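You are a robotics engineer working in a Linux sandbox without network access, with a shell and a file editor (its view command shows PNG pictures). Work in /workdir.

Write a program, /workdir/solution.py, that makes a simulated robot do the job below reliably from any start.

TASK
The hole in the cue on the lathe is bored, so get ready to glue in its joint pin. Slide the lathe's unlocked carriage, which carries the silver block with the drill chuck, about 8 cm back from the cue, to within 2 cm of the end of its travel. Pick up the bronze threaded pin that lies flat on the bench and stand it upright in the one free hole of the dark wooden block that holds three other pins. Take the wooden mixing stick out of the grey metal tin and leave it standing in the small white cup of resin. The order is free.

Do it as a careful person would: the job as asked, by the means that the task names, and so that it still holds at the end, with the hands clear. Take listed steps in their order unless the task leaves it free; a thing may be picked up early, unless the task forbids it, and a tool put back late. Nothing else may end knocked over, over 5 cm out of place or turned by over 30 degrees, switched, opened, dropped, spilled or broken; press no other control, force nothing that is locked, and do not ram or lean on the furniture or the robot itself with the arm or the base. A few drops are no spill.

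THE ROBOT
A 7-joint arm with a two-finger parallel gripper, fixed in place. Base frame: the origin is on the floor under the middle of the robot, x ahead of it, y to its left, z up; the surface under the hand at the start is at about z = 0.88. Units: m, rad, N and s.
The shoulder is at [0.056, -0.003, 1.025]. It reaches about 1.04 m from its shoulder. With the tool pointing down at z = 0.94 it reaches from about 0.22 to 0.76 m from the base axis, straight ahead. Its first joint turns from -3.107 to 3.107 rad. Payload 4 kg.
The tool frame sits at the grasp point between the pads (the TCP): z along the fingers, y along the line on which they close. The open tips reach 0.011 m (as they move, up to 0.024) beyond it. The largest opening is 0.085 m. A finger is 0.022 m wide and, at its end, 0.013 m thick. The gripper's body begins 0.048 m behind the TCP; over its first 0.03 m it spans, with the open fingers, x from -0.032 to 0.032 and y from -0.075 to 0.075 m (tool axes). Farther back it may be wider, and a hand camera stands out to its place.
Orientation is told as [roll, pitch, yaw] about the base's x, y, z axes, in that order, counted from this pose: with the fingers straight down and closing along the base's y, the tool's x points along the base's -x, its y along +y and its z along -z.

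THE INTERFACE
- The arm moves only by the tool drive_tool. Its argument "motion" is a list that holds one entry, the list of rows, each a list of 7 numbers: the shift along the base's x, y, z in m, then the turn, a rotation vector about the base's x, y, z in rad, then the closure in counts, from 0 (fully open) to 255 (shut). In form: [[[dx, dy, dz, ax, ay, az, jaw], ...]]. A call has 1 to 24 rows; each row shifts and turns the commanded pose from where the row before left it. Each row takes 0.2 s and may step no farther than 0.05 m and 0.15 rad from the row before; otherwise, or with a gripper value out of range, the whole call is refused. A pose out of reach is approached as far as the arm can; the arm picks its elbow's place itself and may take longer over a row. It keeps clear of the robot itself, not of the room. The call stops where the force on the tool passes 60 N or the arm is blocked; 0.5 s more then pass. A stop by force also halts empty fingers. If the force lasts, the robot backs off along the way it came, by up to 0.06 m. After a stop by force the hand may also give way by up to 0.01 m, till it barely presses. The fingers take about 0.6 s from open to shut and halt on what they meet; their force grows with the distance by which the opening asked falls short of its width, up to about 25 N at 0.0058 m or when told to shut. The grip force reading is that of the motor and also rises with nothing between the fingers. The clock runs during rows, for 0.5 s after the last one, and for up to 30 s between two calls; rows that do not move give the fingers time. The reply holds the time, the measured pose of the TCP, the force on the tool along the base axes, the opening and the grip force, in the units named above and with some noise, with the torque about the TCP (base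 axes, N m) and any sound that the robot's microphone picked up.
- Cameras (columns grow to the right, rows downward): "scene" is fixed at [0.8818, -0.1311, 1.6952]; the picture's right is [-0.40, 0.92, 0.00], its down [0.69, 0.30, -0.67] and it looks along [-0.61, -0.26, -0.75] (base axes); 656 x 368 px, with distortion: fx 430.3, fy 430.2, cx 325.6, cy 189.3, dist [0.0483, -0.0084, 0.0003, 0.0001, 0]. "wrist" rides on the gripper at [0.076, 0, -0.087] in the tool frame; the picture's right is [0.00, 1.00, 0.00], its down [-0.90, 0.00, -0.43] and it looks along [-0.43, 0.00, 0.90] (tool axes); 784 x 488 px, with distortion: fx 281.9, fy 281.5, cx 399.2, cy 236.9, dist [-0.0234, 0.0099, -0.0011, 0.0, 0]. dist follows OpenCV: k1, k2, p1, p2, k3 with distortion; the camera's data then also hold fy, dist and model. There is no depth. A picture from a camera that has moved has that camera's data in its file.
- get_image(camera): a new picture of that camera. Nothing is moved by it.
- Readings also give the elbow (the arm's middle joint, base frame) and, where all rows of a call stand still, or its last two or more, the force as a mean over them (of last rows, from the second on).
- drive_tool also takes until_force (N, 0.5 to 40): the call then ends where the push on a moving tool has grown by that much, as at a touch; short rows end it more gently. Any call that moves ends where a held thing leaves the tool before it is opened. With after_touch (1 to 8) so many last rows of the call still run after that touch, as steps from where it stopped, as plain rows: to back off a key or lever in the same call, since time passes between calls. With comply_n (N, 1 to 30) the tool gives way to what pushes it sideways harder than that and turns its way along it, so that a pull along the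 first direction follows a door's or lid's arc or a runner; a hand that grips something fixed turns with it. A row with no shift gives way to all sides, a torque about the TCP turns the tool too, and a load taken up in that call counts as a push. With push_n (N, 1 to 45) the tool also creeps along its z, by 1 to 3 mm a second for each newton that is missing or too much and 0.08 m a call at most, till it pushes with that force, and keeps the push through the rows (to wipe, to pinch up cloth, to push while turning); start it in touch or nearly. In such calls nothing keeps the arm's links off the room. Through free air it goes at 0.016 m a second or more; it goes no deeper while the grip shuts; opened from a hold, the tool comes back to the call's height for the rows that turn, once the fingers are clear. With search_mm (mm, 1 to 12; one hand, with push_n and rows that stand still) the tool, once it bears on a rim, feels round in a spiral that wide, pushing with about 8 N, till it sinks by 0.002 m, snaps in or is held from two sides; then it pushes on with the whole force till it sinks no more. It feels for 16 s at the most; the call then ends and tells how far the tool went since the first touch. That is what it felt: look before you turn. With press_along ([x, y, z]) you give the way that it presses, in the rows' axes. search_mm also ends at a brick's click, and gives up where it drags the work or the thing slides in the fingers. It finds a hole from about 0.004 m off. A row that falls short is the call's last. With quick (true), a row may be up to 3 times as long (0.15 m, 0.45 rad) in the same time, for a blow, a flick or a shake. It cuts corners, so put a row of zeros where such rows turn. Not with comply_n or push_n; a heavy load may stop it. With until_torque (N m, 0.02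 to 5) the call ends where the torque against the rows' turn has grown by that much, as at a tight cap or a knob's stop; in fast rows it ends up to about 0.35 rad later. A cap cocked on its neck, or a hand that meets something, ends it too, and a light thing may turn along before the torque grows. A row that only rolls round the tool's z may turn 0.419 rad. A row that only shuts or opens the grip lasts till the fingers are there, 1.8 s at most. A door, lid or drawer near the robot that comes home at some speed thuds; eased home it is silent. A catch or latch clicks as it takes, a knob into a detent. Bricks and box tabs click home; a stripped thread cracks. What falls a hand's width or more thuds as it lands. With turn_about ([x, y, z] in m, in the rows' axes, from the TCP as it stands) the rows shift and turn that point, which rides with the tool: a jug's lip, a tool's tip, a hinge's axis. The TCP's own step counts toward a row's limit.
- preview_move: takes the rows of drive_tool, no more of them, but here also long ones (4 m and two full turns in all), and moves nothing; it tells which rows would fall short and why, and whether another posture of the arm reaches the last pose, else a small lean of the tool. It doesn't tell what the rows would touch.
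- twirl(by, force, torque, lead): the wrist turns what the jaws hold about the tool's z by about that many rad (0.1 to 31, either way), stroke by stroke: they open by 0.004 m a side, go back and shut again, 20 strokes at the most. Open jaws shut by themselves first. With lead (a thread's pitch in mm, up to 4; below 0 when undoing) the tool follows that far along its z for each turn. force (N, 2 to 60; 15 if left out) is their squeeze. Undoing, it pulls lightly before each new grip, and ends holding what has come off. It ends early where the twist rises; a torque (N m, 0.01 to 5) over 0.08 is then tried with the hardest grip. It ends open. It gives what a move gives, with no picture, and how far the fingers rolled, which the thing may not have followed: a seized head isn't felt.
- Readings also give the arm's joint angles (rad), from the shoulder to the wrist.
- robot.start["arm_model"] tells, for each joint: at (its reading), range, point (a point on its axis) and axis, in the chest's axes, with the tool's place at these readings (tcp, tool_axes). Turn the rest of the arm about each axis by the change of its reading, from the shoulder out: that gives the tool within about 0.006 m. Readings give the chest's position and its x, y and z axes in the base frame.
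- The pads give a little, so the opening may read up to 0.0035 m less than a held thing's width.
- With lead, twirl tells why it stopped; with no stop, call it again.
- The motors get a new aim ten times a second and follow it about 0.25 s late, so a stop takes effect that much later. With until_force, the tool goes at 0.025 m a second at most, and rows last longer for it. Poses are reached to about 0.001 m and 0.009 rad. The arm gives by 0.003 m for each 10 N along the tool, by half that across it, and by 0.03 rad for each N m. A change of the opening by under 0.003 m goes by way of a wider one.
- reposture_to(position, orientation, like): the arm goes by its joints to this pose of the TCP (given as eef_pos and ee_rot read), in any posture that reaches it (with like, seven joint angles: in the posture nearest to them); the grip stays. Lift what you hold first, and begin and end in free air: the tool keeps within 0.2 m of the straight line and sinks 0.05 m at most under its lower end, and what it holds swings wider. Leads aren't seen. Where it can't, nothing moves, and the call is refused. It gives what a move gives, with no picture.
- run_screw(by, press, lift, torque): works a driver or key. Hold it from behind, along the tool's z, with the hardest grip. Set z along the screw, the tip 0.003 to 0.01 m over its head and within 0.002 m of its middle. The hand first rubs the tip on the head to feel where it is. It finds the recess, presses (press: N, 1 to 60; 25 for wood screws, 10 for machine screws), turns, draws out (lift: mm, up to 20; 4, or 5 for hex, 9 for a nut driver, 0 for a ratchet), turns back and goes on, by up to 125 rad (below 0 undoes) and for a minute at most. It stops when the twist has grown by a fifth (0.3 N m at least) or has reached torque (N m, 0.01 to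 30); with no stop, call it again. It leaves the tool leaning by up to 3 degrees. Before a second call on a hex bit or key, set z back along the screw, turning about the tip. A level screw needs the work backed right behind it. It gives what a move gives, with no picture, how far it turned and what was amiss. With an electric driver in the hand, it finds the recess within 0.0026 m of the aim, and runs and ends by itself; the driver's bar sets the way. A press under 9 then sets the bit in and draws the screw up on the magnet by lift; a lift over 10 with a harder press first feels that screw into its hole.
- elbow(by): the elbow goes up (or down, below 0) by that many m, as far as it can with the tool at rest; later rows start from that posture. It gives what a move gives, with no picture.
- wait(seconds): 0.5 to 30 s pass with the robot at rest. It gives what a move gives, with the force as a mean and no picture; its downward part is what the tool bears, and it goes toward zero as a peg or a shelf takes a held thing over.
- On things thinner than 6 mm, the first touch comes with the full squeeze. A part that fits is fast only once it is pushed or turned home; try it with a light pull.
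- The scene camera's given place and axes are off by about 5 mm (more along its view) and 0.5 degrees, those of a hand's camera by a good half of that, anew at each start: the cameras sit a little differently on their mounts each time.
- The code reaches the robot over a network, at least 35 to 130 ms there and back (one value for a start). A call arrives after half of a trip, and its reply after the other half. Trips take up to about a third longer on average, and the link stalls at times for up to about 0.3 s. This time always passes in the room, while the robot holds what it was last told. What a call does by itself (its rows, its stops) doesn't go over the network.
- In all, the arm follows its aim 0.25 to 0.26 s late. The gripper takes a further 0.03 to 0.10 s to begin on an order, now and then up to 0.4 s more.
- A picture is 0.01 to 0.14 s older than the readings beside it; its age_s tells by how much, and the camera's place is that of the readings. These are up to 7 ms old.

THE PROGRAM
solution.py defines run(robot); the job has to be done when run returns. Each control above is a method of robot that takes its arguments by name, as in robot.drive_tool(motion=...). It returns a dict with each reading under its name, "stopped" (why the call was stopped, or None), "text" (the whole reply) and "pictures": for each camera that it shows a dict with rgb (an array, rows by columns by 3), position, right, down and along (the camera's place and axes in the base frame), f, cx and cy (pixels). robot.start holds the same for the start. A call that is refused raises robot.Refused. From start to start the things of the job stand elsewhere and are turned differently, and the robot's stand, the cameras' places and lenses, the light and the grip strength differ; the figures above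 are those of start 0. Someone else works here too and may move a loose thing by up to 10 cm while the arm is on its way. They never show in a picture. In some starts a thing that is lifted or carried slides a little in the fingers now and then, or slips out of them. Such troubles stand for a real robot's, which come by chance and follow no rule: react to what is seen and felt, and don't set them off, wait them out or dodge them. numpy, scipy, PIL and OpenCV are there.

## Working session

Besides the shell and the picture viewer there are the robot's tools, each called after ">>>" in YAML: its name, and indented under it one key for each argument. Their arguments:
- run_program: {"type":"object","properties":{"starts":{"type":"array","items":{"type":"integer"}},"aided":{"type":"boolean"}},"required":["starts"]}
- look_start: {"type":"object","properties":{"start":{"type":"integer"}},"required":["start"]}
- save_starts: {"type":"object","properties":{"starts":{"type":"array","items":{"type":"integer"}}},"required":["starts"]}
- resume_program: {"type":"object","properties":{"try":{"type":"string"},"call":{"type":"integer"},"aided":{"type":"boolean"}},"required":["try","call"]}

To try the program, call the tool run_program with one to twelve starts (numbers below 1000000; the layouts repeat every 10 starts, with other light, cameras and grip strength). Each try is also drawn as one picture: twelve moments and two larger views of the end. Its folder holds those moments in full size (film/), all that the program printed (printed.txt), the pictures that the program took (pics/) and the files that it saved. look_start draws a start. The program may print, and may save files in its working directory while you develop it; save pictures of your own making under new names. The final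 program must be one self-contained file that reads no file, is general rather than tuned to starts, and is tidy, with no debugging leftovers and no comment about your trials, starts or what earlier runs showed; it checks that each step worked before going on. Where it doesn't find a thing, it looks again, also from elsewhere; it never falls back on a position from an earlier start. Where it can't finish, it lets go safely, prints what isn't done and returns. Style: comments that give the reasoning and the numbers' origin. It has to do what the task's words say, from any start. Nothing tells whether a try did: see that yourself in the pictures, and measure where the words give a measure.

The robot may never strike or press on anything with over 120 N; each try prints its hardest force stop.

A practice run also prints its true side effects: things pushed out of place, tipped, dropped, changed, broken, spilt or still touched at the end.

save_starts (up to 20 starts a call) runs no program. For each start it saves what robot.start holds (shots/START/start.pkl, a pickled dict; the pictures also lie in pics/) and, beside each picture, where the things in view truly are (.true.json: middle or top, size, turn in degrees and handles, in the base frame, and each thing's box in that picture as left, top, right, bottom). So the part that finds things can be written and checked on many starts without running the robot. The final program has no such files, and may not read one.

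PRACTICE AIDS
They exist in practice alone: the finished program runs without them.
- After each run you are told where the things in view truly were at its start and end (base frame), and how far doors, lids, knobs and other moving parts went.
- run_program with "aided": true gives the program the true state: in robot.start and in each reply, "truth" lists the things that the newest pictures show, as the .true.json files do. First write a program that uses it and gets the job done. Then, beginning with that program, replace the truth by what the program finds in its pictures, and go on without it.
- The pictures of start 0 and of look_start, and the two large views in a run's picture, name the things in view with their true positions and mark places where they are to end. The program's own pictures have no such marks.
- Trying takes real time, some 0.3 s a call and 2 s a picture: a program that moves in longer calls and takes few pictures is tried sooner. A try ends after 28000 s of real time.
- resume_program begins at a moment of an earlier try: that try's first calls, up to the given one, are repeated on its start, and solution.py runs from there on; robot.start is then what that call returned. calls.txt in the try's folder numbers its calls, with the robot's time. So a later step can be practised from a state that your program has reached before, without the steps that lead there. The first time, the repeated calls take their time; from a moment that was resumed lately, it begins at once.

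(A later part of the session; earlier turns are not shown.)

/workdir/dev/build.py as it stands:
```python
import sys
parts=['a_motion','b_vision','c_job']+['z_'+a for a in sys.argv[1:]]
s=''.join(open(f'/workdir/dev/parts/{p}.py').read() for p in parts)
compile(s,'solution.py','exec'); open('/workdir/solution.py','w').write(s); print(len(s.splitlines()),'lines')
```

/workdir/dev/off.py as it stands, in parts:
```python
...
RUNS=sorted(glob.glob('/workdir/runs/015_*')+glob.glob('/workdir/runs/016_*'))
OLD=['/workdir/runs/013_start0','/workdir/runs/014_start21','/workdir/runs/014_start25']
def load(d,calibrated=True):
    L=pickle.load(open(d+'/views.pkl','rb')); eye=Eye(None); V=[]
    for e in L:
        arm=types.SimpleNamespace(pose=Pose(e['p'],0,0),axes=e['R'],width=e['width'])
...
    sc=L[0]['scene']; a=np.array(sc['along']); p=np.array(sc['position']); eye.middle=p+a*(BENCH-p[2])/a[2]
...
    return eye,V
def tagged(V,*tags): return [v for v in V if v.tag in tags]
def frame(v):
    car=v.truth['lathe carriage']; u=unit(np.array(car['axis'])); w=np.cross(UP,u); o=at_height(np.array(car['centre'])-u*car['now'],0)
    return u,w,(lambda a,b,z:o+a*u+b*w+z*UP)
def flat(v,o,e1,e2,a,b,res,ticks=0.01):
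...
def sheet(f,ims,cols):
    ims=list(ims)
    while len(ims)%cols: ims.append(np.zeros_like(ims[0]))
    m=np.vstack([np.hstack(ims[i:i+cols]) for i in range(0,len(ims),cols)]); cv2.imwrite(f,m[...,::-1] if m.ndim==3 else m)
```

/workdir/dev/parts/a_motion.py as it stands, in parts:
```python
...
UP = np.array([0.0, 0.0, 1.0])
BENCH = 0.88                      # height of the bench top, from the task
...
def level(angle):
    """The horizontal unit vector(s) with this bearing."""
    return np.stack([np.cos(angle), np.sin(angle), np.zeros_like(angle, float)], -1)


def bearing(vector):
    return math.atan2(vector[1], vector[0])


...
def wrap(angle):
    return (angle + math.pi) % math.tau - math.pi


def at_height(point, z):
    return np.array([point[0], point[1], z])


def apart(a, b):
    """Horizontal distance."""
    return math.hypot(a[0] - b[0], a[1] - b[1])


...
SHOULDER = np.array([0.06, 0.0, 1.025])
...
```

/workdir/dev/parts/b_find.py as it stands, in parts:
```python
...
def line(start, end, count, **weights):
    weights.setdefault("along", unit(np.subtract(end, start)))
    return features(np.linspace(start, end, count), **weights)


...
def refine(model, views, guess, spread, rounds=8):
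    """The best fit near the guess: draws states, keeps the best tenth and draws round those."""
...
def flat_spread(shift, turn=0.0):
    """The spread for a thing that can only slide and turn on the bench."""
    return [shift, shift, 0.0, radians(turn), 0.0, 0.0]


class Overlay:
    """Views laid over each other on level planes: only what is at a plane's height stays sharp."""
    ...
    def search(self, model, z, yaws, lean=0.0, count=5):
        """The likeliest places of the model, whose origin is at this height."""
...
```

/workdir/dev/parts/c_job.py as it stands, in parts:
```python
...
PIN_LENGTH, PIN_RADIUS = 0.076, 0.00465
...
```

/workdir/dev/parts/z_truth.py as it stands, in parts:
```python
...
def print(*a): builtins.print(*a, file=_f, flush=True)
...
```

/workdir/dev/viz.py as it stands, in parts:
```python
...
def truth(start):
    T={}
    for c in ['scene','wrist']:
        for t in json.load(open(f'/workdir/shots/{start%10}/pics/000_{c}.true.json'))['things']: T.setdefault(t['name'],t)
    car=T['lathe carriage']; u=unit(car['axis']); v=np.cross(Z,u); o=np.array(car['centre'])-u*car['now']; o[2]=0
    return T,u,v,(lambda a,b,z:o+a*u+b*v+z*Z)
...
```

```bash
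cd /workdir; cat dev/parts/c_job.py; cat dev/parts/z_truth.py; cat dev/off.py; cat dev/t3.py
```

```text
# ------------------------------------------------------------------- the job

PIN_LENGTH, PIN_RADIUS = 0.076, 0.00465
RACK_TOP, HOLE_DEPTH, PIN_TOP = BENCH + 0.028, 0.021, BENCH + 0.084
STICK_LENGTH = 0.14
CUP_TOP, TIN_TOP, CUP_FLOOR = BENCH + 0.051, BENCH + 0.070, BENCH + 0.004
BLOCK_TOP = BENCH + 0.193


def rod_direction(angle):
    """From the grip toward the held rod's foot, in the tool frame."""
    return np.array([-math.sin(angle), 0.0, math.cos(angle)])


def cheapest(options, what):
    cost, *choice = min(options, key=lambda option: option[0])
    if cost > 0.5: print('   plan', what, round(cost, 2))
    if cost >= 100:
        raise Setback(f"there is no room to {what}")
    return choice


class Job:
    def __init__(self, robot):
        self.robot = robot
        self.arm = Arm(robot)
        self.space = Space(self.arm)
        self.eye = Eye(self.arm)

    def survey(self):
        scene = self.robot.start["pictures"]["scene"]
        along, position = np.array(scene["along"]), np.array(scene["position"])
        middle = bearing(position + along * (BENCH - position[2]) / along[2])
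        near = [Pose(at_height(SHOULDER + 0.41 * level(a), 1.22), a, radians(10))
                for a in middle + np.radians([-60, -30, 0, 30, 60])]
        far = [Pose(at_height(SHOULDER + 0.53 * level(a), 1.26), a, radians(40))
               for a in middle + np.radians([54, 18, -18, -54])]
        self.arm.line(replace(self.arm.pose, p=at_height(self.arm.pose.p, 1.2)), step=0.04)
        self.home = near[2]
        self.arm.unwind(near[2])
        for pose in near + far:
            self.space.travel(pose)
            self.eye.look('survey')
        self.update()

    def view(self, target, distance, side=0.0, turn=0.0, tag=''):
        outward = bearing(target - SHOULDER)
        options = []
        for slant, dip, swing, extra in itertools.product((0, 15, 30, -15, -30), (15, 25, 0), (0, -30, 30), (0.0, 0.04, 0.08)):
            sight = unit(math.tan(radians(slant)) * level(outward) - side * level(outward + math.pi / 2) - UP)
            yaw = outward + turn + radians(swing)
            tilt = math.atan2(sight @ level(yaw), -sight[2]) + radians(dip)
            pose = Pose.placing(CAMERA_PLACE, target - (distance + extra) * sight, yaw, tilt)
            preference = abs(slant) / 60 + abs(dip - 15) / 100 + abs(swing) / 150 + extra / 0.08
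            options.append((self.space.cost(pose, self.arm.width) + preference, pose))
        self.space.travel(*cheapest(options, "look at " + tag))
        return self.eye.look(tag)

    # pin
    def plan_insertion(self, angle, tip):
        options = []
        for yaw in np.radians(np.arange(0, 360, 10)):
            down = Pose.placing(tip, self.hole - (HOLE_DEPTH - 0.001) * UP, yaw, angle)
            back = down.shifted(0.04 * UP - 0.06 * level(yaw))
            cost = sum(self.space.cost(pose, 0.018, ignore=["rack"], low=True) for pose in (down, back))
            options.append((cost, yaw))
        return min(options)

    def stand_pin(self):
        arm, space = self.arm, self.space
        self.view(self.rack_centre, 0.22, turn=radians(60), tag='rack')
        self.view(self.rack_centre, 0.22, turn=radians(-60), tag='rack')
        self.update()
        if apart(self.pin.centre, self.hole) < 0.004: return
        self.view(self.pin.centre, 0.18, tag='pin')
        self.update()
        options = []
        for slant in np.radians([25, 30, 35, 40, 45]):
            angle = math.pi / 2 - slant
            grip = np.array([FINGER_HALF, 0, FINGER_TIP]) - PIN_RADIUS * np.array([math.sin(slant), 0, math.cos(slant)])
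            tip = grip + 0.045 * rod_direction(angle)
            cost_in, yaw_in = self.plan_insertion(angle, tip)
            for flip in (1, -1):
                axis = flip * self.pin.axis
                pick = Pose.placing(tip, self.pin.centre - PIN_LENGTH / 2 * axis, bearing(axis), -slant)
                cost = sum(space.cost(pose, 0.024, low=True) for pose in (pick, pick.shifted(0.07 * UP)))
                options.append((cost + cost_in + 3 * (flip < 0) + abs(slant - radians(30)), pick, angle, tip, yaw_in))
        pick, angle, tip, yaw = cheapest(options, "pick up the pin")
        print('   slant', np.degrees(-pick.tilt), 'flip', level(pick.yaw) @ self.pin.axis, 'yaw', np.degrees(wrap(yaw - self.u_yaw)))
        space.travel(pick.shifted(0.06 * UP))
        self.eye.look('prepin')
        before = self.pin.centre
        self.update()
        if apart(before, self.pin.centre) > 0.004:
            raise Setback("the pin has been moved")
        arm.set_jaws(0.024)
        arm.line(pick.shifted(0.012 * UP), step=0.005, until_force=4)
        arm.settle(pick.shifted(0.012 * UP))
        touched = arm.line(pick.shifted(-0.004 * UP), step=0.002, until_force=2)
        print('   touch', touched, (arm.pose.p - pick.p) * 1000)
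        arm.line(arm.pose.shifted(0.001 * UP))
        arm.set_jaws(0.0)
        print('   width', arm.width)
        if not 0.006 < arm.width < 0.012:
            raise Setback("the fingers missed the pin")
        planned = tip
        tip = (self.pin.centre * [1, 1, 0] + (BENCH + PIN_RADIUS) * UP - PIN_LENGTH / 2 * level(pick.yaw) - arm.pose.p) @ arm.axes * [1, 0, 1]
        print('   centre', 1000 * (planned - 0.038 * rod_direction(angle)), 1000 * (tip - 0.038 * rod_direction(angle)), np.degrees(arm.pose.tilt))
        space.load = tip - np.linspace(0, PIN_LENGTH, 9)[:, None] * rod_direction(angle)
        stopped = arm.line(pick.shifted(0.06 * UP))
        if stopped:
            raise Setback(stopped)
        self.eye.look('pinheld')
        above = Pose.placing(tip, self.hole + 0.006 * UP, yaw, angle)
        space.travel(above.shifted(0.022 * UP - 0.06 * level(yaw)))
        self.eye.look('preinsert')
        self.update()
        above = Pose.placing(tip, self.hole + 0.006 * UP, yaw, angle)
        arm.line(above)
        arm.settle(above)
        self.eye.look('overhole')
        arm.line(above.shifted(-0.029 * UP), step=0.002, until_force=2)
        depth = above.p[2] - 0.006 - arm.pose.p[2]
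        print('   depth', depth)
        if depth < 0.015:
            print(arm.drive([[0.0] * 6] * 2, push_n=4, search_mm=4, press_along=[0, 0, -1]))
            depth = above.p[2] - 0.006 - arm.pose.p[2]
            print('   depth', depth, (arm.pose.p - above.p) * 1000)
        if depth < 0.015:
            raise Setback("the pin did not go in")
        arm.set_jaws(0.018)
        space.load = np.zeros((0, 3))
        arm.line(arm.pose.back(0.05))
        arm.set_jaws(OPEN)
        self.view(self.rack_centre, 0.22, side=0.3, tag='rackdone')
        self.update()

    # carriage
    def slide_carriage(self):
        arm, space = self.arm, self.space
        self.view(self.block, 0.22, side=-0.3, tag='block')
        self.view(self.block, 0.22, side=0.3, tag='block')
        self.update()
        ahead = level(self.u_yaw)
        options = []
        for tilt in np.radians([30, 35, 40, 45, 50, 55]):
            grip = Pose(self.block - 0.009 * ahead - 0.007 * UP, self.u_yaw, tilt)
            cost = sum(space.cost(pose, OPEN, ignore=["lathe"], low=True) for pose in (grip, grip.back(0.08), grip.shifted(-0.09 * ahead)))
            options.append((cost + abs(tilt - radians(35)), grip))
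        grip, = cheapest(options, "grip the carriage")
        print('   tilt', np.degrees(grip.tilt))
        space.travel(grip.back(0.08))
        self.eye.look('preblock')
        arm.settle(grip.back(0.08), 0.001)
        print(arm.line(grip, step=0.005, until_force=8))
        arm.settle(grip)
        arm.set_jaws(0.0)
        print('   width', arm.width, arm.force)
        start = arm.pose
        print(arm.line(start.shifted(-0.11 * ahead), step=0.005, comply_n=5, until_force=12))
        print('   went', (start.p - arm.pose.p) @ ahead, (start.p - arm.pose.p) * 1000, arm.force, arm.width)
        arm.line(arm.pose.shifted(0.003 * ahead))
        arm.set_jaws(OPEN)
        arm.line(arm.pose.back(0.08))
        self.view(self.block - 0.08 * ahead, 0.22, tag='blockdone')
        self.update()

    # stick
    def plan_placing(self, angle, foot):
        options = []
        lean = radians(36)
        for yaw in np.radians(np.arange(0, 360, 15)):
            down = Pose.placing(foot, at_height(self.cup - 0.011 * level(yaw), CUP_FLOOR), yaw, angle - lean)
            cost = sum(self.space.cost(pose, 0.03, low=True) for pose in (down, down.shifted(0.07 * UP)))
            options.append((cost + 0.1 * abs(relative_yaw(down)), down))
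        return min(options, key=lambda option: option[0])

    def move_stick(self):
        arm, space = self.arm, self.space
        self.view(at_height(self.cup, CUP_TOP), 0.2, tag='cup')
        self.update()
        self.view(self.stick.centre, 0.25, side=0.5, tag='stick')
        self.view(self.stick.centre, 0.25, side=-0.5, tag='stick')
        self.update()
        stick = self.stick
        options = []
        for angle in np.radians([20, 30, 40, 50, 60, 70, 80]):
            foot = np.array([0, 0, 0.012]) + 0.118 * rod_direction(angle)
            cost_in, _ = self.plan_placing(angle, foot)
            for yaw in (self.stick_yaw, self.stick_yaw + math.pi):
                lean = math.atan2(stick.axis @ level(yaw), stick.axis[2])
                pick = Pose.placing(foot, stick.point(0), yaw, angle - lean)
                cost = sum(space.cost(pose, 0.035, ignore=["stick"], low=True) for pose in (pick, pick.back(0.06), pick.shifted(0.085 * stick.axis)))
                options.append((cost + cost_in + 0.5 * abs(angle - radians(50)), pick, angle, foot))
        pick, angle, foot = cheapest(options, "pick up the stick")
        print('   angle', np.degrees(angle), np.degrees(pick.tilt))
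        space.travel(pick.back(0.07))
        self.eye.look('prestick')
        self.update()
        if apart(stick.centre, self.stick.centre) > 0.004:
            raise Setback("the stick has been moved")
        arm.set_jaws(0.035)
        arm.line(pick, step=0.005, until_force=3)
        arm.settle(pick)
        arm.set_jaws(0.0)
        print('   width', arm.width)
        if not 0.001 < arm.width < 0.014:
            raise Setback("the fingers missed the stick")
        space.load = foot - np.linspace(0, STICK_LENGTH, 15)[:, None] * rod_direction(angle)
        space.solids.pop("stick")
        stopped = arm.line(pick.shifted(0.09 * stick.axis))
        if stopped:
            raise Setback(stopped)
        self.eye.look('stickheld')
        _, down = self.plan_placing(angle, foot)
        space.travel(down.shifted(0.075 * UP - 0.04 * level(down.yaw)))
        self.eye.look('precup')
        self.update(stick=False)
        _, down = self.plan_placing(angle, foot)
        space.travel(down.shifted(0.065 * UP))
        arm.settle(down.shifted(0.065 * UP))
        self.eye.look('overcup')
        print(arm.line(down.shifted(-0.006 * UP), step=0.002, until_force=1.2), (arm.pose.p - down.p) * 1000)
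        arm.line(arm.pose.shifted(0.001 * UP))
        arm.set_jaws(0.017)
        arm.set_jaws(0.03)
        space.load = np.zeros((0, 3))
        arm.line(arm.pose.back(0.06))
        arm.set_jaws(OPEN)
        self.eye.look('released')
        self.update()
        self.view(at_height(self.cup, CUP_TOP), 0.27, side=0.4, tag='cupdone')
        self.view(at_height(self.cup, CUP_TOP), 0.27, side=-0.4, tag='cupdone')


def run(robot):
    job = Job(robot)
    job.survey()
    for step in (job.stand_pin, job.slide_carriage, job.move_stick):
        for _ in range(3):
            try:
                step()
                break
            except Setback as setback:
                print('SETBACK', setback, job.arm.width)
                job.eye.look('setback')
                job.arm.set_jaws(0.03)
                job.space.load = np.zeros((0, 3))
                job.arm.line(job.arm.pose.shifted(0.06 * UP))
                job.arm.set_jaws(OPEN)
                job.eye.look('setback')
                if abs(job.arm.q[2]) > 1:
                    job.arm.line(replace(job.arm.pose, p=at_height(job.arm.pose.p, 1.18)), step=0.04)
                    job.arm.unwind(job.home)
                job.update()


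# ---- dev: truth
import pickle
np.set_printoptions(precision=3, suppress=True, linewidth=200)
LOG = []; TRUE = {}
import builtins
_f = open('log.txt', 'w')
def print(*a): builtins.print(*a, file=_f, flush=True)
def _note(things, arm, tag):
    things = things['things'] if isinstance(things, dict) else things
    for t in things:
        n = t['name']
        if any(w in n for w in ('clamp', 'steel', 'three-wing', 'readout', 'shim', 'chuck', 'thumbscrew', 'cross slide')): continue
        k = 'centre' if 'centre' in t else 'top'
        if n in TRUE and (np.linalg.norm(np.subtract(t[k], TRUE[n][k])) > 0.0025):
            if arm.jaw == 255 and n in ('bronze joint pin', 'wooden mixing stick'):
                ax = level(radians(t['yaw'] - 90)) * math.sin(radians(t['tilt'])) + UP * math.cos(radians(t['tilt']))
                print('  [held]', tag, n, ((np.array(t[k]) - arm.pose.p) @ arm.axes * 1000).round(1), (ax @ arm.axes).round(2), t['tilt'])
            else:
                print('  [moved]', tag, n, TRUE[n][k], TRUE[n].get('yaw'), '->', t[k], t.get('yaw'), t.get('tilt'), t.get('now', ''))
        TRUE[n] = t
def _look(self, tag=''):
    self.arm.rest()
    d = self.arm.robot.get_image(camera="wrist")
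    _note(d['truth'], self.arm, tag)
    if abs(self.arm.q[2]) > 0.5: print('   q', tag, self.arm.q.round(1))
    LOG.append(dict(pic=d['pictures']['wrist'], p=self.arm.pose.p, R=self.arm.axes, width=self.arm.width, tag=tag, truth=dict(TRUE), seen=d['truth']))
Eye.look = _look
def _rod(t, length):
    ax = level(radians(t['yaw'] - 90)) * math.sin(radians(t['tilt'])) + UP * math.cos(radians(t['tilt']))
    return Rod(np.array(t['centre']), ax, length)
def _update(self, stick=True):
    T = TRUE; S = self.space.solids
    car = T['lathe carriage']; u = unit(np.array(car['axis'])); self.u_yaw = bearing(u); v = np.cross(UP, u)
    self.block = at_height(np.array(car['centre']) + (0.057 - 0.08) * u - 0.009 * v, BLOCK_TOP)
    o = np.array(car['centre']) - car['now'] * u
    S['lathe'] = [Solid(o + 0.3 * u, 1.0, half=(0.49, 0.13), yaw=self.u_yaw), Solid(self.block + 0.1 * u, 1.05, half=(0.24, 0.14), yaw=self.u_yaw), Solid(self.block + 0.2 * u, 1.105, half=(0.235, 0.06), yaw=self.u_yaw)]
    r = T['drilled pin block']; self.rack_centre = at_height(r['centre'], RACK_TOP)
    self.hole = at_height(T['free hole of the pin block']['top'], RACK_TOP); row = unit(self.hole - self.rack_centre)
    S['rack'] = [Solid(self.rack_centre, RACK_TOP, half=(0.058, 0.022), yaw=bearing(row))]
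    self.pin = _rod(T['bronze joint pin'], PIN_LENGTH)
    S['pins'] = [Solid(self.hole - 0.026 * k * row, PIN_TOP, 0.005) for k in range(int(apart(self.pin.centre, self.hole) > 0.005 or self.arm.jaw == 255), 4)]
    self.cup = np.array(T['mixing cup']['centre']); S['cup'] = [Solid(self.cup, CUP_TOP, 0.028)]
    w = T['wooden mixing stick']; T.setdefault('tin of mixing sticks', dict(centre=at_height(np.array(w['centre']) - 0.0227 * level(radians(w['yaw'] - 90)), 0.915).round(3).tolist()))
    tin = np.array(T['tin of mixing sticks']['centre']); S['tin'] = [Solid(tin, TIN_TOP, 0.028)]
    if stick:
        self.stick = _rod(T['wooden mixing stick'], STICK_LENGTH); self.stick_yaw = radians(T['wooden mixing stick']['yaw'] - 90)
        S['stick'] = [Solid(self.stick.point(h), self.stick.point(h)[2] + 0.003, 0.008) for h in np.linspace(0.04, 0.14, 6)]
Job.update = _update
_follow = Arm.follow
def _logged_follow(self, poses, **options):
    s = _follow(self, poses, **options)
    e = np.linalg.norm(self.pose.p - poses[-1].p)
    if s == 'out of reach': print(self.text[self.text.find('joint angles'):][:330].replace('\n', ' '))
    if len(poses) > 6 and not options and (e > 0.005 or s): print('   move', len(poses), 'err', round(e * 1000, 1), s)
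    return s
Arm.follow = _logged_follow
_read = Arm.read
def _rd(self, reply):
    self.text = reply['text']; self.q = np.array(reply['joint angles']); return _read(self, reply)
Arm.read = _rd
_run = run
def run(robot):
    arm = Arm(robot); _note(robot.start['truth'], arm, 'start')
    LOG.append(dict(pic=robot.start['pictures']['wrist'], p=arm.pose.p, R=arm.axes, width=arm.width, tag='start', truth=dict(TRUE), scene=robot.start['pictures']['scene']))
    try:
        _run(robot)
    finally:
        pickle.dump(LOG, open('views.pkl', 'wb'))
"""offline access to logged views"""
import pickle, glob, time, types, sys, os
src=''.join(open(f'/workdir/dev/parts/{p}.py').read() for p in ('a_motion','b_vision','b_find') if os.path.exists(f'/workdir/dev/parts/{p}.py'))
exec(compile(src,'lib','exec'))
np.set_printoptions(precision=3,suppress=True,linewidth=200)
RUNS=sorted(glob.glob('/workdir/runs/015_*')+glob.glob('/workdir/runs/016_*'))
OLD=['/workdir/runs/013_start0','/workdir/runs/014_start21','/workdir/runs/014_start25']
def load(d,calibrated=True):
    L=pickle.load(open(d+'/views.pkl','rb')); eye=Eye(None); V=[]
    for e in L:
        arm=types.SimpleNamespace(pose=Pose(e['p'],0,0),axes=e['R'],width=e['width'])
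        v=View(e['pic'],arm,eye); v.tag=e['tag']; v.truth=e.get('truth'); v.rgb=e['pic']['rgb']; V.append(v)
    sc=L[0]['scene']; a=np.array(sc['along']); p=np.array(sc['position']); eye.middle=p+a*(BENCH-p[2])/a[2]
    if calibrated and os.path.exists(d+'/mount.npy'): x=np.load(d+'/mount.npy'); eye.mount=x[:6]; eye.bench_colour=x[6:].astype(np.float32)
    return eye,V
def tagged(V,*tags): return [v for v in V if v.tag in tags]
def frame(v):
    car=v.truth['lathe carriage']; u=unit(np.array(car['axis'])); w=np.cross(UP,u); o=at_height(np.array(car['centre'])-u*car['now'],0)
    return u,w,(lambda a,b,z:o+a*u+b*w+z*UP)
def flat(v,o,e1,e2,a,b,res,ticks=0.01):
    A,B=np.meshgrid(np.arange(*a,res),np.arange(*b,res)); px,ok=v.project(o+A[...,None]*e1+B[...,None]*e2)
    im=cv2.remap(v.rgb,px,None,cv2.INTER_CUBIC)
    if ticks:
        for x in np.arange(np.ceil(a[0]/ticks),a[1]/ticks)*ticks:
            i=int(round((x-a[0])/res)); cv2.putText(im,'%d'%round(x*1000),(i-8,10),0,0.33,(255,255,0),1)
            for y in np.arange(np.ceil(b[0]/ticks),b[1]/ticks)*ticks: cv2.circle(im,(i,int(round((y-b[0])/res))),1,(0,255,0),-1)
        for y in np.arange(np.ceil(b[0]/ticks),b[1]/ticks)*ticks: cv2.putText(im,'%d'%round(y*1000),(0,int(round((y-b[0])/res))+4),0,0.33,(255,255,0),1)
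    return im
def sheet(f,ims,cols):
    ims=list(ims)
    while len(ims)%cols: ims.append(np.zeros_like(ims[0]))
    m=np.vstack([np.hstack(ims[i:i+cols]) for i in range(0,len(ims),cols)]); cv2.imwrite(f,m[...,::-1] if m.ndim==3 else m)
import sys; sys.path.insert(0,'dev')
from off import *
half=np.radians(np.arange(0,180,7.5)); full=np.radians(np.arange(0,360,7.5))
which=sys.argv[1].split(',')
for d in RUNS+OLD:
    eye,V=load(d); S=tagged(V,'start','survey'); T=V[-1].truth|V[len(S)+2].truth|V[len(S)-1].truth; u,w,L=frame(V[0])
    O=Overlay(S,SHOULDER+0.42*level(bearing(eye.middle)),0.66); t=time.time(); out=[]
    for name,model,z,yaws,lean,true in [('cup',CUP,CUP_HEIGHT,[0],0,T['mixing cup']['centre']),('tin',TIN,TIN_HEIGHT,[0],0,L(-.308,-.191,0)),('rack',RACK,RACK_HEIGHT,half,0,L(-.438,.009,0)),('pin',PIN_OUTLINE,PIN_RADIUS,half,math.pi/2,L(-.598,.031,0)),('block',BLOCK,BLOCK_HEIGHT,full,0,L(.0572,-.0084,0))]:
        if name not in which: continue
        F=O.search(model,BENCH+z,yaws,lean,8)
        k=[i for i,f in enumerate(F) if apart(f.centre,true)<0.012]; other=[f for f in F if apart(f.centre,true)>=0.03]
        out.append('%s #%s %.2f/%.2f (%.2f,%.2f)'%(name,k[:1],F[k[0]].score if k else 0,other[0].score,(other[0].centre-L(0,0,0))@u,(other[0].centre-L(0,0,0))@w))
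    print(d[-2:],' | '.join(out),'%.0fs'%(time.time()-t))
```

```bash
cd /workdir; cat dev/show.py dev/logs.sh dev/mont.py dev/t1.py; ls runs | tail -30; ls runs/016_start23 | head; sed -i "s/parts=\['a_motion','b_vision','c_job'\]/parts=['a_motion','b_vision','b_find','c_job']/" dev/build.py; cp dev/parts/c_job.py dev/parts/old_c_job.py
```

```text
import sys,pickle,cv2,numpy as np,glob
# show.py out cols scale crop(x0,y0,x1,y1|-) tags runs...
out,cols,scale,crop,tags=sys.argv[1],int(sys.argv[2]),float(sys.argv[3]),sys.argv[4],sys.argv[5].split(',')
ims=[]
for r in sys.argv[6:]:
  for d in sorted(glob.glob(f'/workdir/runs/{r}')):
    for k,v in enumerate(pickle.load(open(d+'/views.pkl','rb'))):
        if v['tag'] in tags or str(k) in tags:
            im=v['pic']['rgb'][...,::-1]
            if crop!='-': x0,y0,x1,y1=map(int,crop.split(',')); im=im[y0:y1,x0:x1]
            im=cv2.resize(im,None,fx=scale,fy=scale,interpolation=cv2.INTER_AREA if scale<1 else cv2.INTER_CUBIC)
            cv2.putText(im,'%s %d %s'%(d.split('start')[-1],k,v['tag']),(3,13),0,0.45,(0,255,255),1,cv2.LINE_AA); ims.append(im)
while len(ims)%cols: ims.append(np.zeros_like(ims[0]))
cv2.imwrite(out,np.vstack([np.hstack(ims[i:i+cols]) for i in range(0,len(ims),cols)]))
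#!/bin/bash
for d in runs/$1_start*; do echo "== $d"; cut -c1-${2:-260} $d/log.txt | sed 's/the force on the tool changed.*got//; s/the commanded pose is now the measured one//' | grep -v -E "${3:-^None$}"; done
import sys,cv2,numpy as np
out,cols,scale=sys.argv[1],int(sys.argv[2]),float(sys.argv[3]); fs=sys.argv[4:]
ims=[cv2.imread(f) for f in fs]
h=max(i.shape[0] for i in ims); w=max(i.shape[1] for i in ims)
ims=[cv2.copyMakeBorder(i,0,h-i.shape[0],0,w-i.shape[1],cv2.BORDER_CONSTANT) for i in ims]
for f,i in zip(fs,ims): cv2.putText(i,'/'.join(f.split('/')[-3:])[-36:],(4,16),0,0.55,(0,255,255),1,cv2.LINE_AA)
while len(ims)%cols: ims.append(np.zeros_like(ims[0]))
m=np.vstack([np.hstack(ims[i:i+cols]) for i in range(0,len(ims),cols)])
cv2.imwrite(out,cv2.resize(m,None,fx=scale,fy=scale,interpolation=cv2.INTER_AREA if scale<1 else cv2.INTER_CUBIC))
import sys; sys.path.insert(0,'dev')
from off import *
for d in RUNS+OLD:
    t=time.time(); eye,V=load(d,False); t1=time.time()
    S=tagged(V,'start','survey'); eye.calibrate(S,eye.middle); m1=eye.mount.copy(); t2=time.time()
    c=np.array(V[12].truth['drilled pin block']['centre'])
    W=S+tagged(V,'rack')[:2]; eye.calibrate(W,c); m2=eye.mount.copy(); np.save(d+'/mount.npy',np.r_[m2,eye.bench_colour])
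    M=match_bench(W,c); r=np.concatenate([np.linalg.norm((a.on_bench(x)-b.on_bench(y))[:,:2],axis=1) for a,x,b,y in M])
    print(d[-7:],'%.1f %.1f'%(t1-t,t2-t1),eye.bench_colour,np.percentile(r*1000,[50,90]).round(2))
002_start6
003_start1
004_start2
005_start8
006_start8
007_start8
008_start9
009_start9
010_start9
011_start0
012_start0
013_start0
014_start21
014_start22
014_start23
014_start24
014_start25
014_start26
014_start27
014_start28
014_start29
015_start22
015_start26
016_start23
016_start24
016_start27
016_start28
016_start29
calls.txt
film
film.png
log.txt
mount.npy
pics
printed.txt
solution.py
views.pkl
```

View /workdir/start0/pics/000_scene.png

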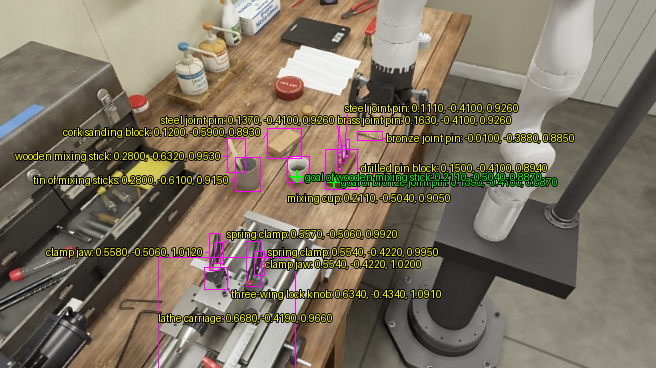

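```bash
cd /workdir; python dev/show.py dev/m1.png 4 0.55 - rack,pin,prepin,pinheld,preinsert,overhole,rackdone,block,preblock,blockdone,cup,stick,prestick,stickheld,precup,overcup,released,cupdone 016_start23
```

```text
(no output)
```

View /workdir/dev/m1.png

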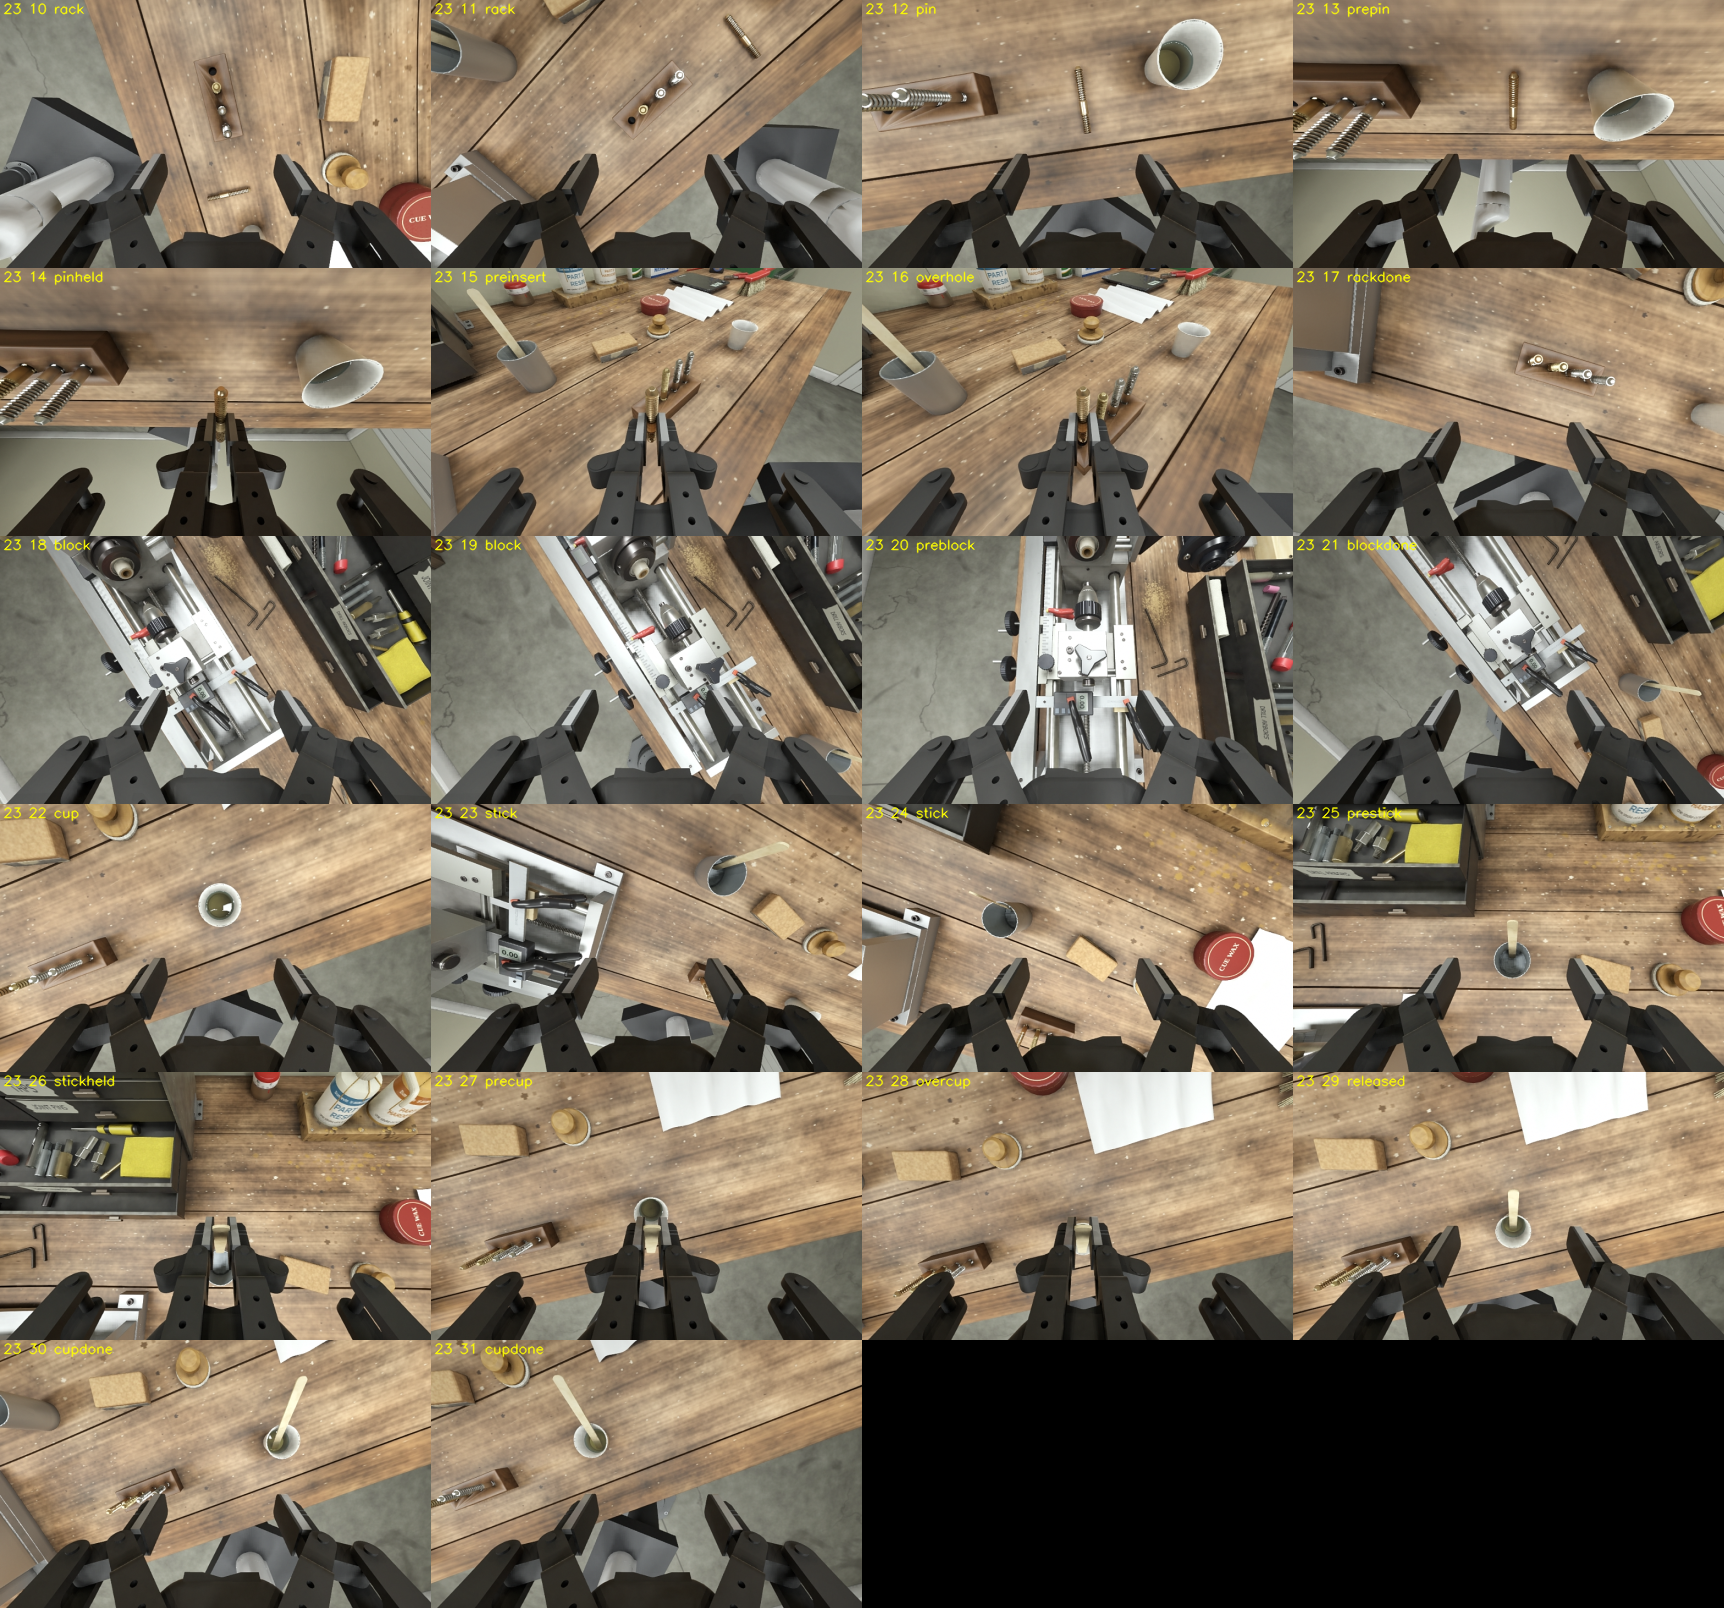

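```bash
cd /workdir; cat > dev/t4.py <<'E'
import sys; sys.path.insert(0,'dev')
from off import *
half=np.radians(np.arange(0,180,7.5)); full=np.radians(np.arange(0,360,7.5))
which=sys.argv[1].split(',')
for d in RUNS+OLD:
    eye,V=load(d); S=tagged(V,'start','survey'); T=V[-1].truth|V[len(S)+2].truth|V[len(S)-1].truth; u,w,L=frame(V[0])
    O=Overlay(S,SHOULDER+0.42*level(bearing(eye.middle)),0.66); t=time.time(); out=[]
    for name,model,z,yaws,lean,true in [('cup',CUP,CUP_HEIGHT,[0],0,T['mixing cup']['centre']),('tin',TIN,TIN_HEIGHT,[0],0,L(-.308,-.191,0)),('rack',RACK,RACK_HEIGHT,half,0,L(-.438,.009,0)),('pin',PIN_OUTLINE,PIN_RADIUS,half,math.pi/2,L(-.598,.031,0)),('block',BLOCK,BLOCK_HEIGHT,full,0,L(.0572,-.0084,0))]:
        if name not in which: continue
        F=O.search(model,BENCH+z,yaws,lean,8)
        F=sorted([refine(model,S,f,flat_spread(0.002,4*(len(yaws)>1)),5) for f in F],key=lambda f:-f.score)
        k=[i for i,f in enumerate(F) if apart(f.centre,true)<0.012]; other=[f for f in F if apart(f.centre,true)>=0.03]
        out.append('%s #%s %.2f/%.2f e%.1f (%.2f,%.2f)'%(name,k[:1],F[k[0]].score if k else 0,other[0].score,1000*apart(F[k[0]].centre,true) if k else -1,(other[0].centre-L(0,0,0))@u,(other[0].centre-L(0,0,0))@w))
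    print(d[-2:],' | '.join(out),'%.0fs'%(time.time()-t))
E
python dev/t4.py cup,tin,rack,pin,block
```

```text
22 cup #[0] 1.03/0.57 e0.5 (-1.15,-0.59) | tin #[0] 0.93/0.75 e0.6 (-0.78,0.24) | rack #[0] 0.64/0.45 e0.4 (-1.00,-0.54) | pin #[1] 0.66/0.86 e4.1 (0.06,-0.23) | block #[0] 0.88/0.88 e9.2 (0.08,0.03) 24s
26 cup #[0] 1.06/0.62 e0.1 (-0.70,-0.50) | tin #[0] 0.98/0.60 e0.4 (-0.31,0.39) | rack #[0] 0.75/0.47 e0.3 (-1.03,-0.55) | pin #[1] 0.77/0.86 e4.3 (0.06,-0.23) | block #[0] 1.16/0.86 e1.6 (0.13,-0.22) 23s
23 cup #[0] 0.92/0.59 e1.2 (-0.69,-0.50) | tin #[0] 0.98/0.71 e1.4 (-0.24,0.34) | rack #[0] 0.90/0.39 e0.5 (-0.48,-0.17) | pin #[1] 0.75/0.82 e3.6 (0.06,-0.23) | block #[0] 1.10/0.83 e1.3 (0.32,-0.04) 20s
24 cup #[0] 0.98/0.62 e0.4 (-0.57,-0.50) | tin #[0] 0.95/0.71 e1.5 (-0.70,0.15) | rack #[0] 0.76/0.50 e0.3 (-0.80,-0.30) | pin #[0] 0.80/0.78 e2.4 (-0.99,-0.14) | block #[0] 1.23/1.07 e1.6 (0.17,-0.30) 19s
27 cup #[0] 0.91/0.60 e0.1 (-0.69,-0.50) | tin #[0] 0.96/0.78 e1.9 (-0.71,0.15) | rack #[0] 0.68/0.42 e0.6 (-0.80,-0.30) | pin #[1] 0.74/0.74 e2.1 (-0.99,-0.14) | block #[0] 0.99/0.94 e0.9 (0.44,0.05) 20s
28 cup #[0] 1.04/0.66 e0.5 (-0.69,-0.50) | tin #[0] 0.93/0.56 e1.1 (-0.20,-0.31) | rack #[0] 0.86/0.50 e1.0 (-1.00,-0.55) | pin #[0] 0.74/0.74 e3.3 (0.06,-0.23) | block #[0] 1.30/0.95 e1.3 (0.26,-0.27) 19s
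29 cup #[0] 0.97/0.59 e0.2 (-0.57,-0.50) | tin #[0] 0.92/0.88 e0.8 (-0.85,0.28) | rack #[0] 0.73/0.48 e0.4 (-1.00,-0.54) | pin #[1] 0.78/0.90 e4.7 (0.06,-0.23) | block #[1] 1.05/1.14 e1.5 (-0.22,-0.29) 16s
t0 cup #[0] 0.97/0.63 e0.7 (-0.69,-0.49) | tin #[0] 0.91/0.62 e0.2 (-0.20,-0.47) | rack #[0] 0.70/0.52 e0.6 (0.25,0.08) | pin #[2] 0.72/0.97 e4.5 (0.27,-0.23) | block #[0] 0.99/0.79 e1.7 (0.14,0.08) 12s
21 cup #[0] 0.91/0.57 e2.8 (-0.69,-0.50) | tin #[0] 0.91/0.78 e1.7 (-0.68,0.01) | rack #[0] 0.86/0.44 e0.9 (-0.48,-0.17) | pin #[] 0.00/0.87 e-1.0 (0.06,-0.23) | block #[1] 1.18/1.35 e1.4 (0.23,-0.27) 13s
25 cup #[0] 1.03/0.56 e0.3 (-0.70,-0.51) | tin #[0] 0.94/0.86 e1.8 (-0.54,0.08) | rack #[0] 0.88/0.50 e1.1 (-0.09,-0.05) | pin #[1] 0.77/0.94 e3.8 (0.06,-0.23) | block #[1] 1.23/1.24 e0.9 (0.23,-0.26) 12s
```

```bash
cd /workdir; cat > dev/t5.py <<'E'
import sys; sys.path.insert(0,'dev')
from off import *
half=np.radians(np.arange(0,180,7.5)); full=np.radians(np.arange(0,360,7.5))
which=sys.argv[1].split(',')
for d in RUNS+OLD:
    eye,V=load(d); S=tagged(V,'start','survey'); T=V[-1].truth|V[len(S)+2].truth|V[len(S)-1].truth; u,w,L=frame(V[0])
    t=time.time(); out=[]
    for name,tag,model,fine,z,yaws,lean,true in [('cup','cup',CUP,CUP,CUP_HEIGHT,[0],0,T['mixing cup']['centre']),('tin','stick',TIN,TIN,TIN_HEIGHT,[0],0,L(-.308,-.191,0)),('rack','rack',RACK,RACK,RACK_HEIGHT,half,0,L(-.438,.009,0)),('pin','pin',PIN_OUTLINE,PIN,PIN_RADIUS,half,math.pi/2,T['bronze joint pin']['centre']),('block','block',BLOCK,BLOCK,BLOCK_HEIGHT,full,0,L(.0572,-.0084,0))]:
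        if name not in which: continue
        C=tagged(V,tag)[:2]; O=Overlay(C,np.array(true),0.2)
        F=O.search(model,BENCH+z,yaws,lean,6)
        if name=='pin': F+=[replace(f,yaw=f.yaw+math.pi) for f in F]
        F=sorted([refine(fine,C,f,flat_spread(0.002,4*(len(yaws)>1)),7) for f in F],key=lambda f:-f.score)
        k=[i for i,f in enumerate(F) if apart(f.centre,true)<0.012]; other=[f for f in F if apart(f.centre,true)>=0.03]
        f=F[k[0]]
        out.append('%s #%s %.2f/%.2f e%.1f y%.1f'%(name,k[:1],f.score,other[0].score,1000*apart(f.centre,true),np.degrees(wrap(f.yaw-bearing(u))))+(' flip %.2f'%F[k[1]].score if name=='pin' else ''))
    print(d[-2:],' | '.join(out),'%.0fs'%(time.time()-t))
E
python dev/t5.py cup,tin,rack,pin,block
```

```text
Traceback (most recent call last):
  File "/workdir/dev/t5.py", line 11, in <module>
    F=O.search(model,BENCH+z,yaws,lean,6)
  File "lib", line 646, in search
  File "lib", line 633, in plane
TypeError: 'float' object is not subscriptable
```

```bash
cd /workdir; sed -i "s/C=tagged(V,tag)\[:2\]; O=/C=tagged(V,tag)[:2]\n        if not C: continue\n        O=/" dev/t5.py; python dev/t5.py cup,tin,rack,pin,block
```

```text
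22 rack #[0] 0.86/0.52 e0.5 y-0.1 | pin #[0] 0.42/0.32 e2.0 y-87.8 flip 0.27 | block #[0] 1.18/0.86 e0.7 y-0.4 2s
26 cup #[0] 1.12/0.49 e0.2 y-90.0 | tin #[0] 1.09/0.65 e1.1 y-90.0 | rack #[0] 1.01/0.43 e0.2 y-0.5 | pin #[7] 0.26/0.38 e0.5 y89.0 flip 0.23 | block #[0] 1.25/0.73 e1.2 y0.0 3s
23 cup #[0] 1.05/0.45 e0.1 y-45.0 | tin #[0] 1.10/0.57 e1.3 y-45.0 | rack #[0] 0.99/0.45 e0.8 y0.1 | pin #[0] 0.46/0.31 e1.7 y-92.0 flip 0.30 | block #[0] 1.18/0.74 e1.1 y0.5 2s
24 cup #[0] 1.08/0.52 e0.5 y-45.0 | tin #[0] 1.09/0.73 e1.7 y-45.0 | rack #[0] 0.95/0.55 e1.1 y-0.5 | pin #[0] 0.44/0.42 e2.3 y-88.5 flip 0.30 | block #[0] 1.32/0.80 e1.7 y-0.3 3s
27 cup #[0] 1.05/0.49 e0.2 y-45.0 | tin #[0] 1.05/0.66 e1.5 y-45.0 | rack #[0] 0.92/0.40 e0.8 y-0.6 | pin #[0] 0.42/0.33 e1.9 y-87.1 flip 0.30 | block #[0] 1.09/0.72 e1.0 y0.4 3s
28 cup #[0] 1.12/0.46 e0.3 y-90.0 | tin #[0] 1.10/0.57 e0.7 y-90.0 | rack #[0] 0.98/0.56 e0.2 y-0.3 | pin #[3] 0.25/0.29 e7.1 y-106.1 flip 0.15 | block #[0] 1.28/1.04 e0.3 y-0.7 2sTraceback (most recent call last):
  File "/workdir/dev/t5.py", line 18, in <module>
    out.append('%s #%s %.2f/%.2f e%.1f y%.1f'%(name,k[:1],f.score,other[0].score,1000*apart(f.centre,true),np.degrees(wrap(f.yaw-bearing(u))))+(' flip %.2f'%F[k[1]].score if name=='pin' else ''))
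                                                                                                                                                               ~^^^
IndexError: list index out of range
```

```bash
cd /workdir; cat > dev/t6.py <<'E'
import sys; sys.path.insert(0,'dev')
from off import *
ims=[]
for d in RUNS+OLD:
    eye,V=load(d); u,w,L=frame(V[0])
    for v in tagged(V,'pin')[:1]+tagged(V,'prepin')[:1]:
        t=v.truth['bronze joint pin']; c=at_height(t['centre'],BENCH+PIN_RADIUS); ax=level(radians(t['yaw']-90))
        if ax@w>0: ax=-ax
        im=flat(v,c,ax,np.cross(ax,UP),(-0.05,0.05),(-0.016,0.016),0.00025,0)
        for s in (-38,38): cv2.line(im,(200+4*s,0),(200+4*s,20),(0,255,0),1)
        cv2.line(im,(0,64),(15,64),(0,255,0),1); cv2.line(im,(385,64),(400,64),(0,255,0),1)
        cv2.putText(im,d[-2:]+v.tag+' %.0f'%(1000*np.linalg.norm(v.place-c)),(60,12),0,0.4,(255,255,0),1); ims.append(im)
sheet('dev/m1.png',ims,4)
E
python dev/t6.py
```

```text
(no output)
```

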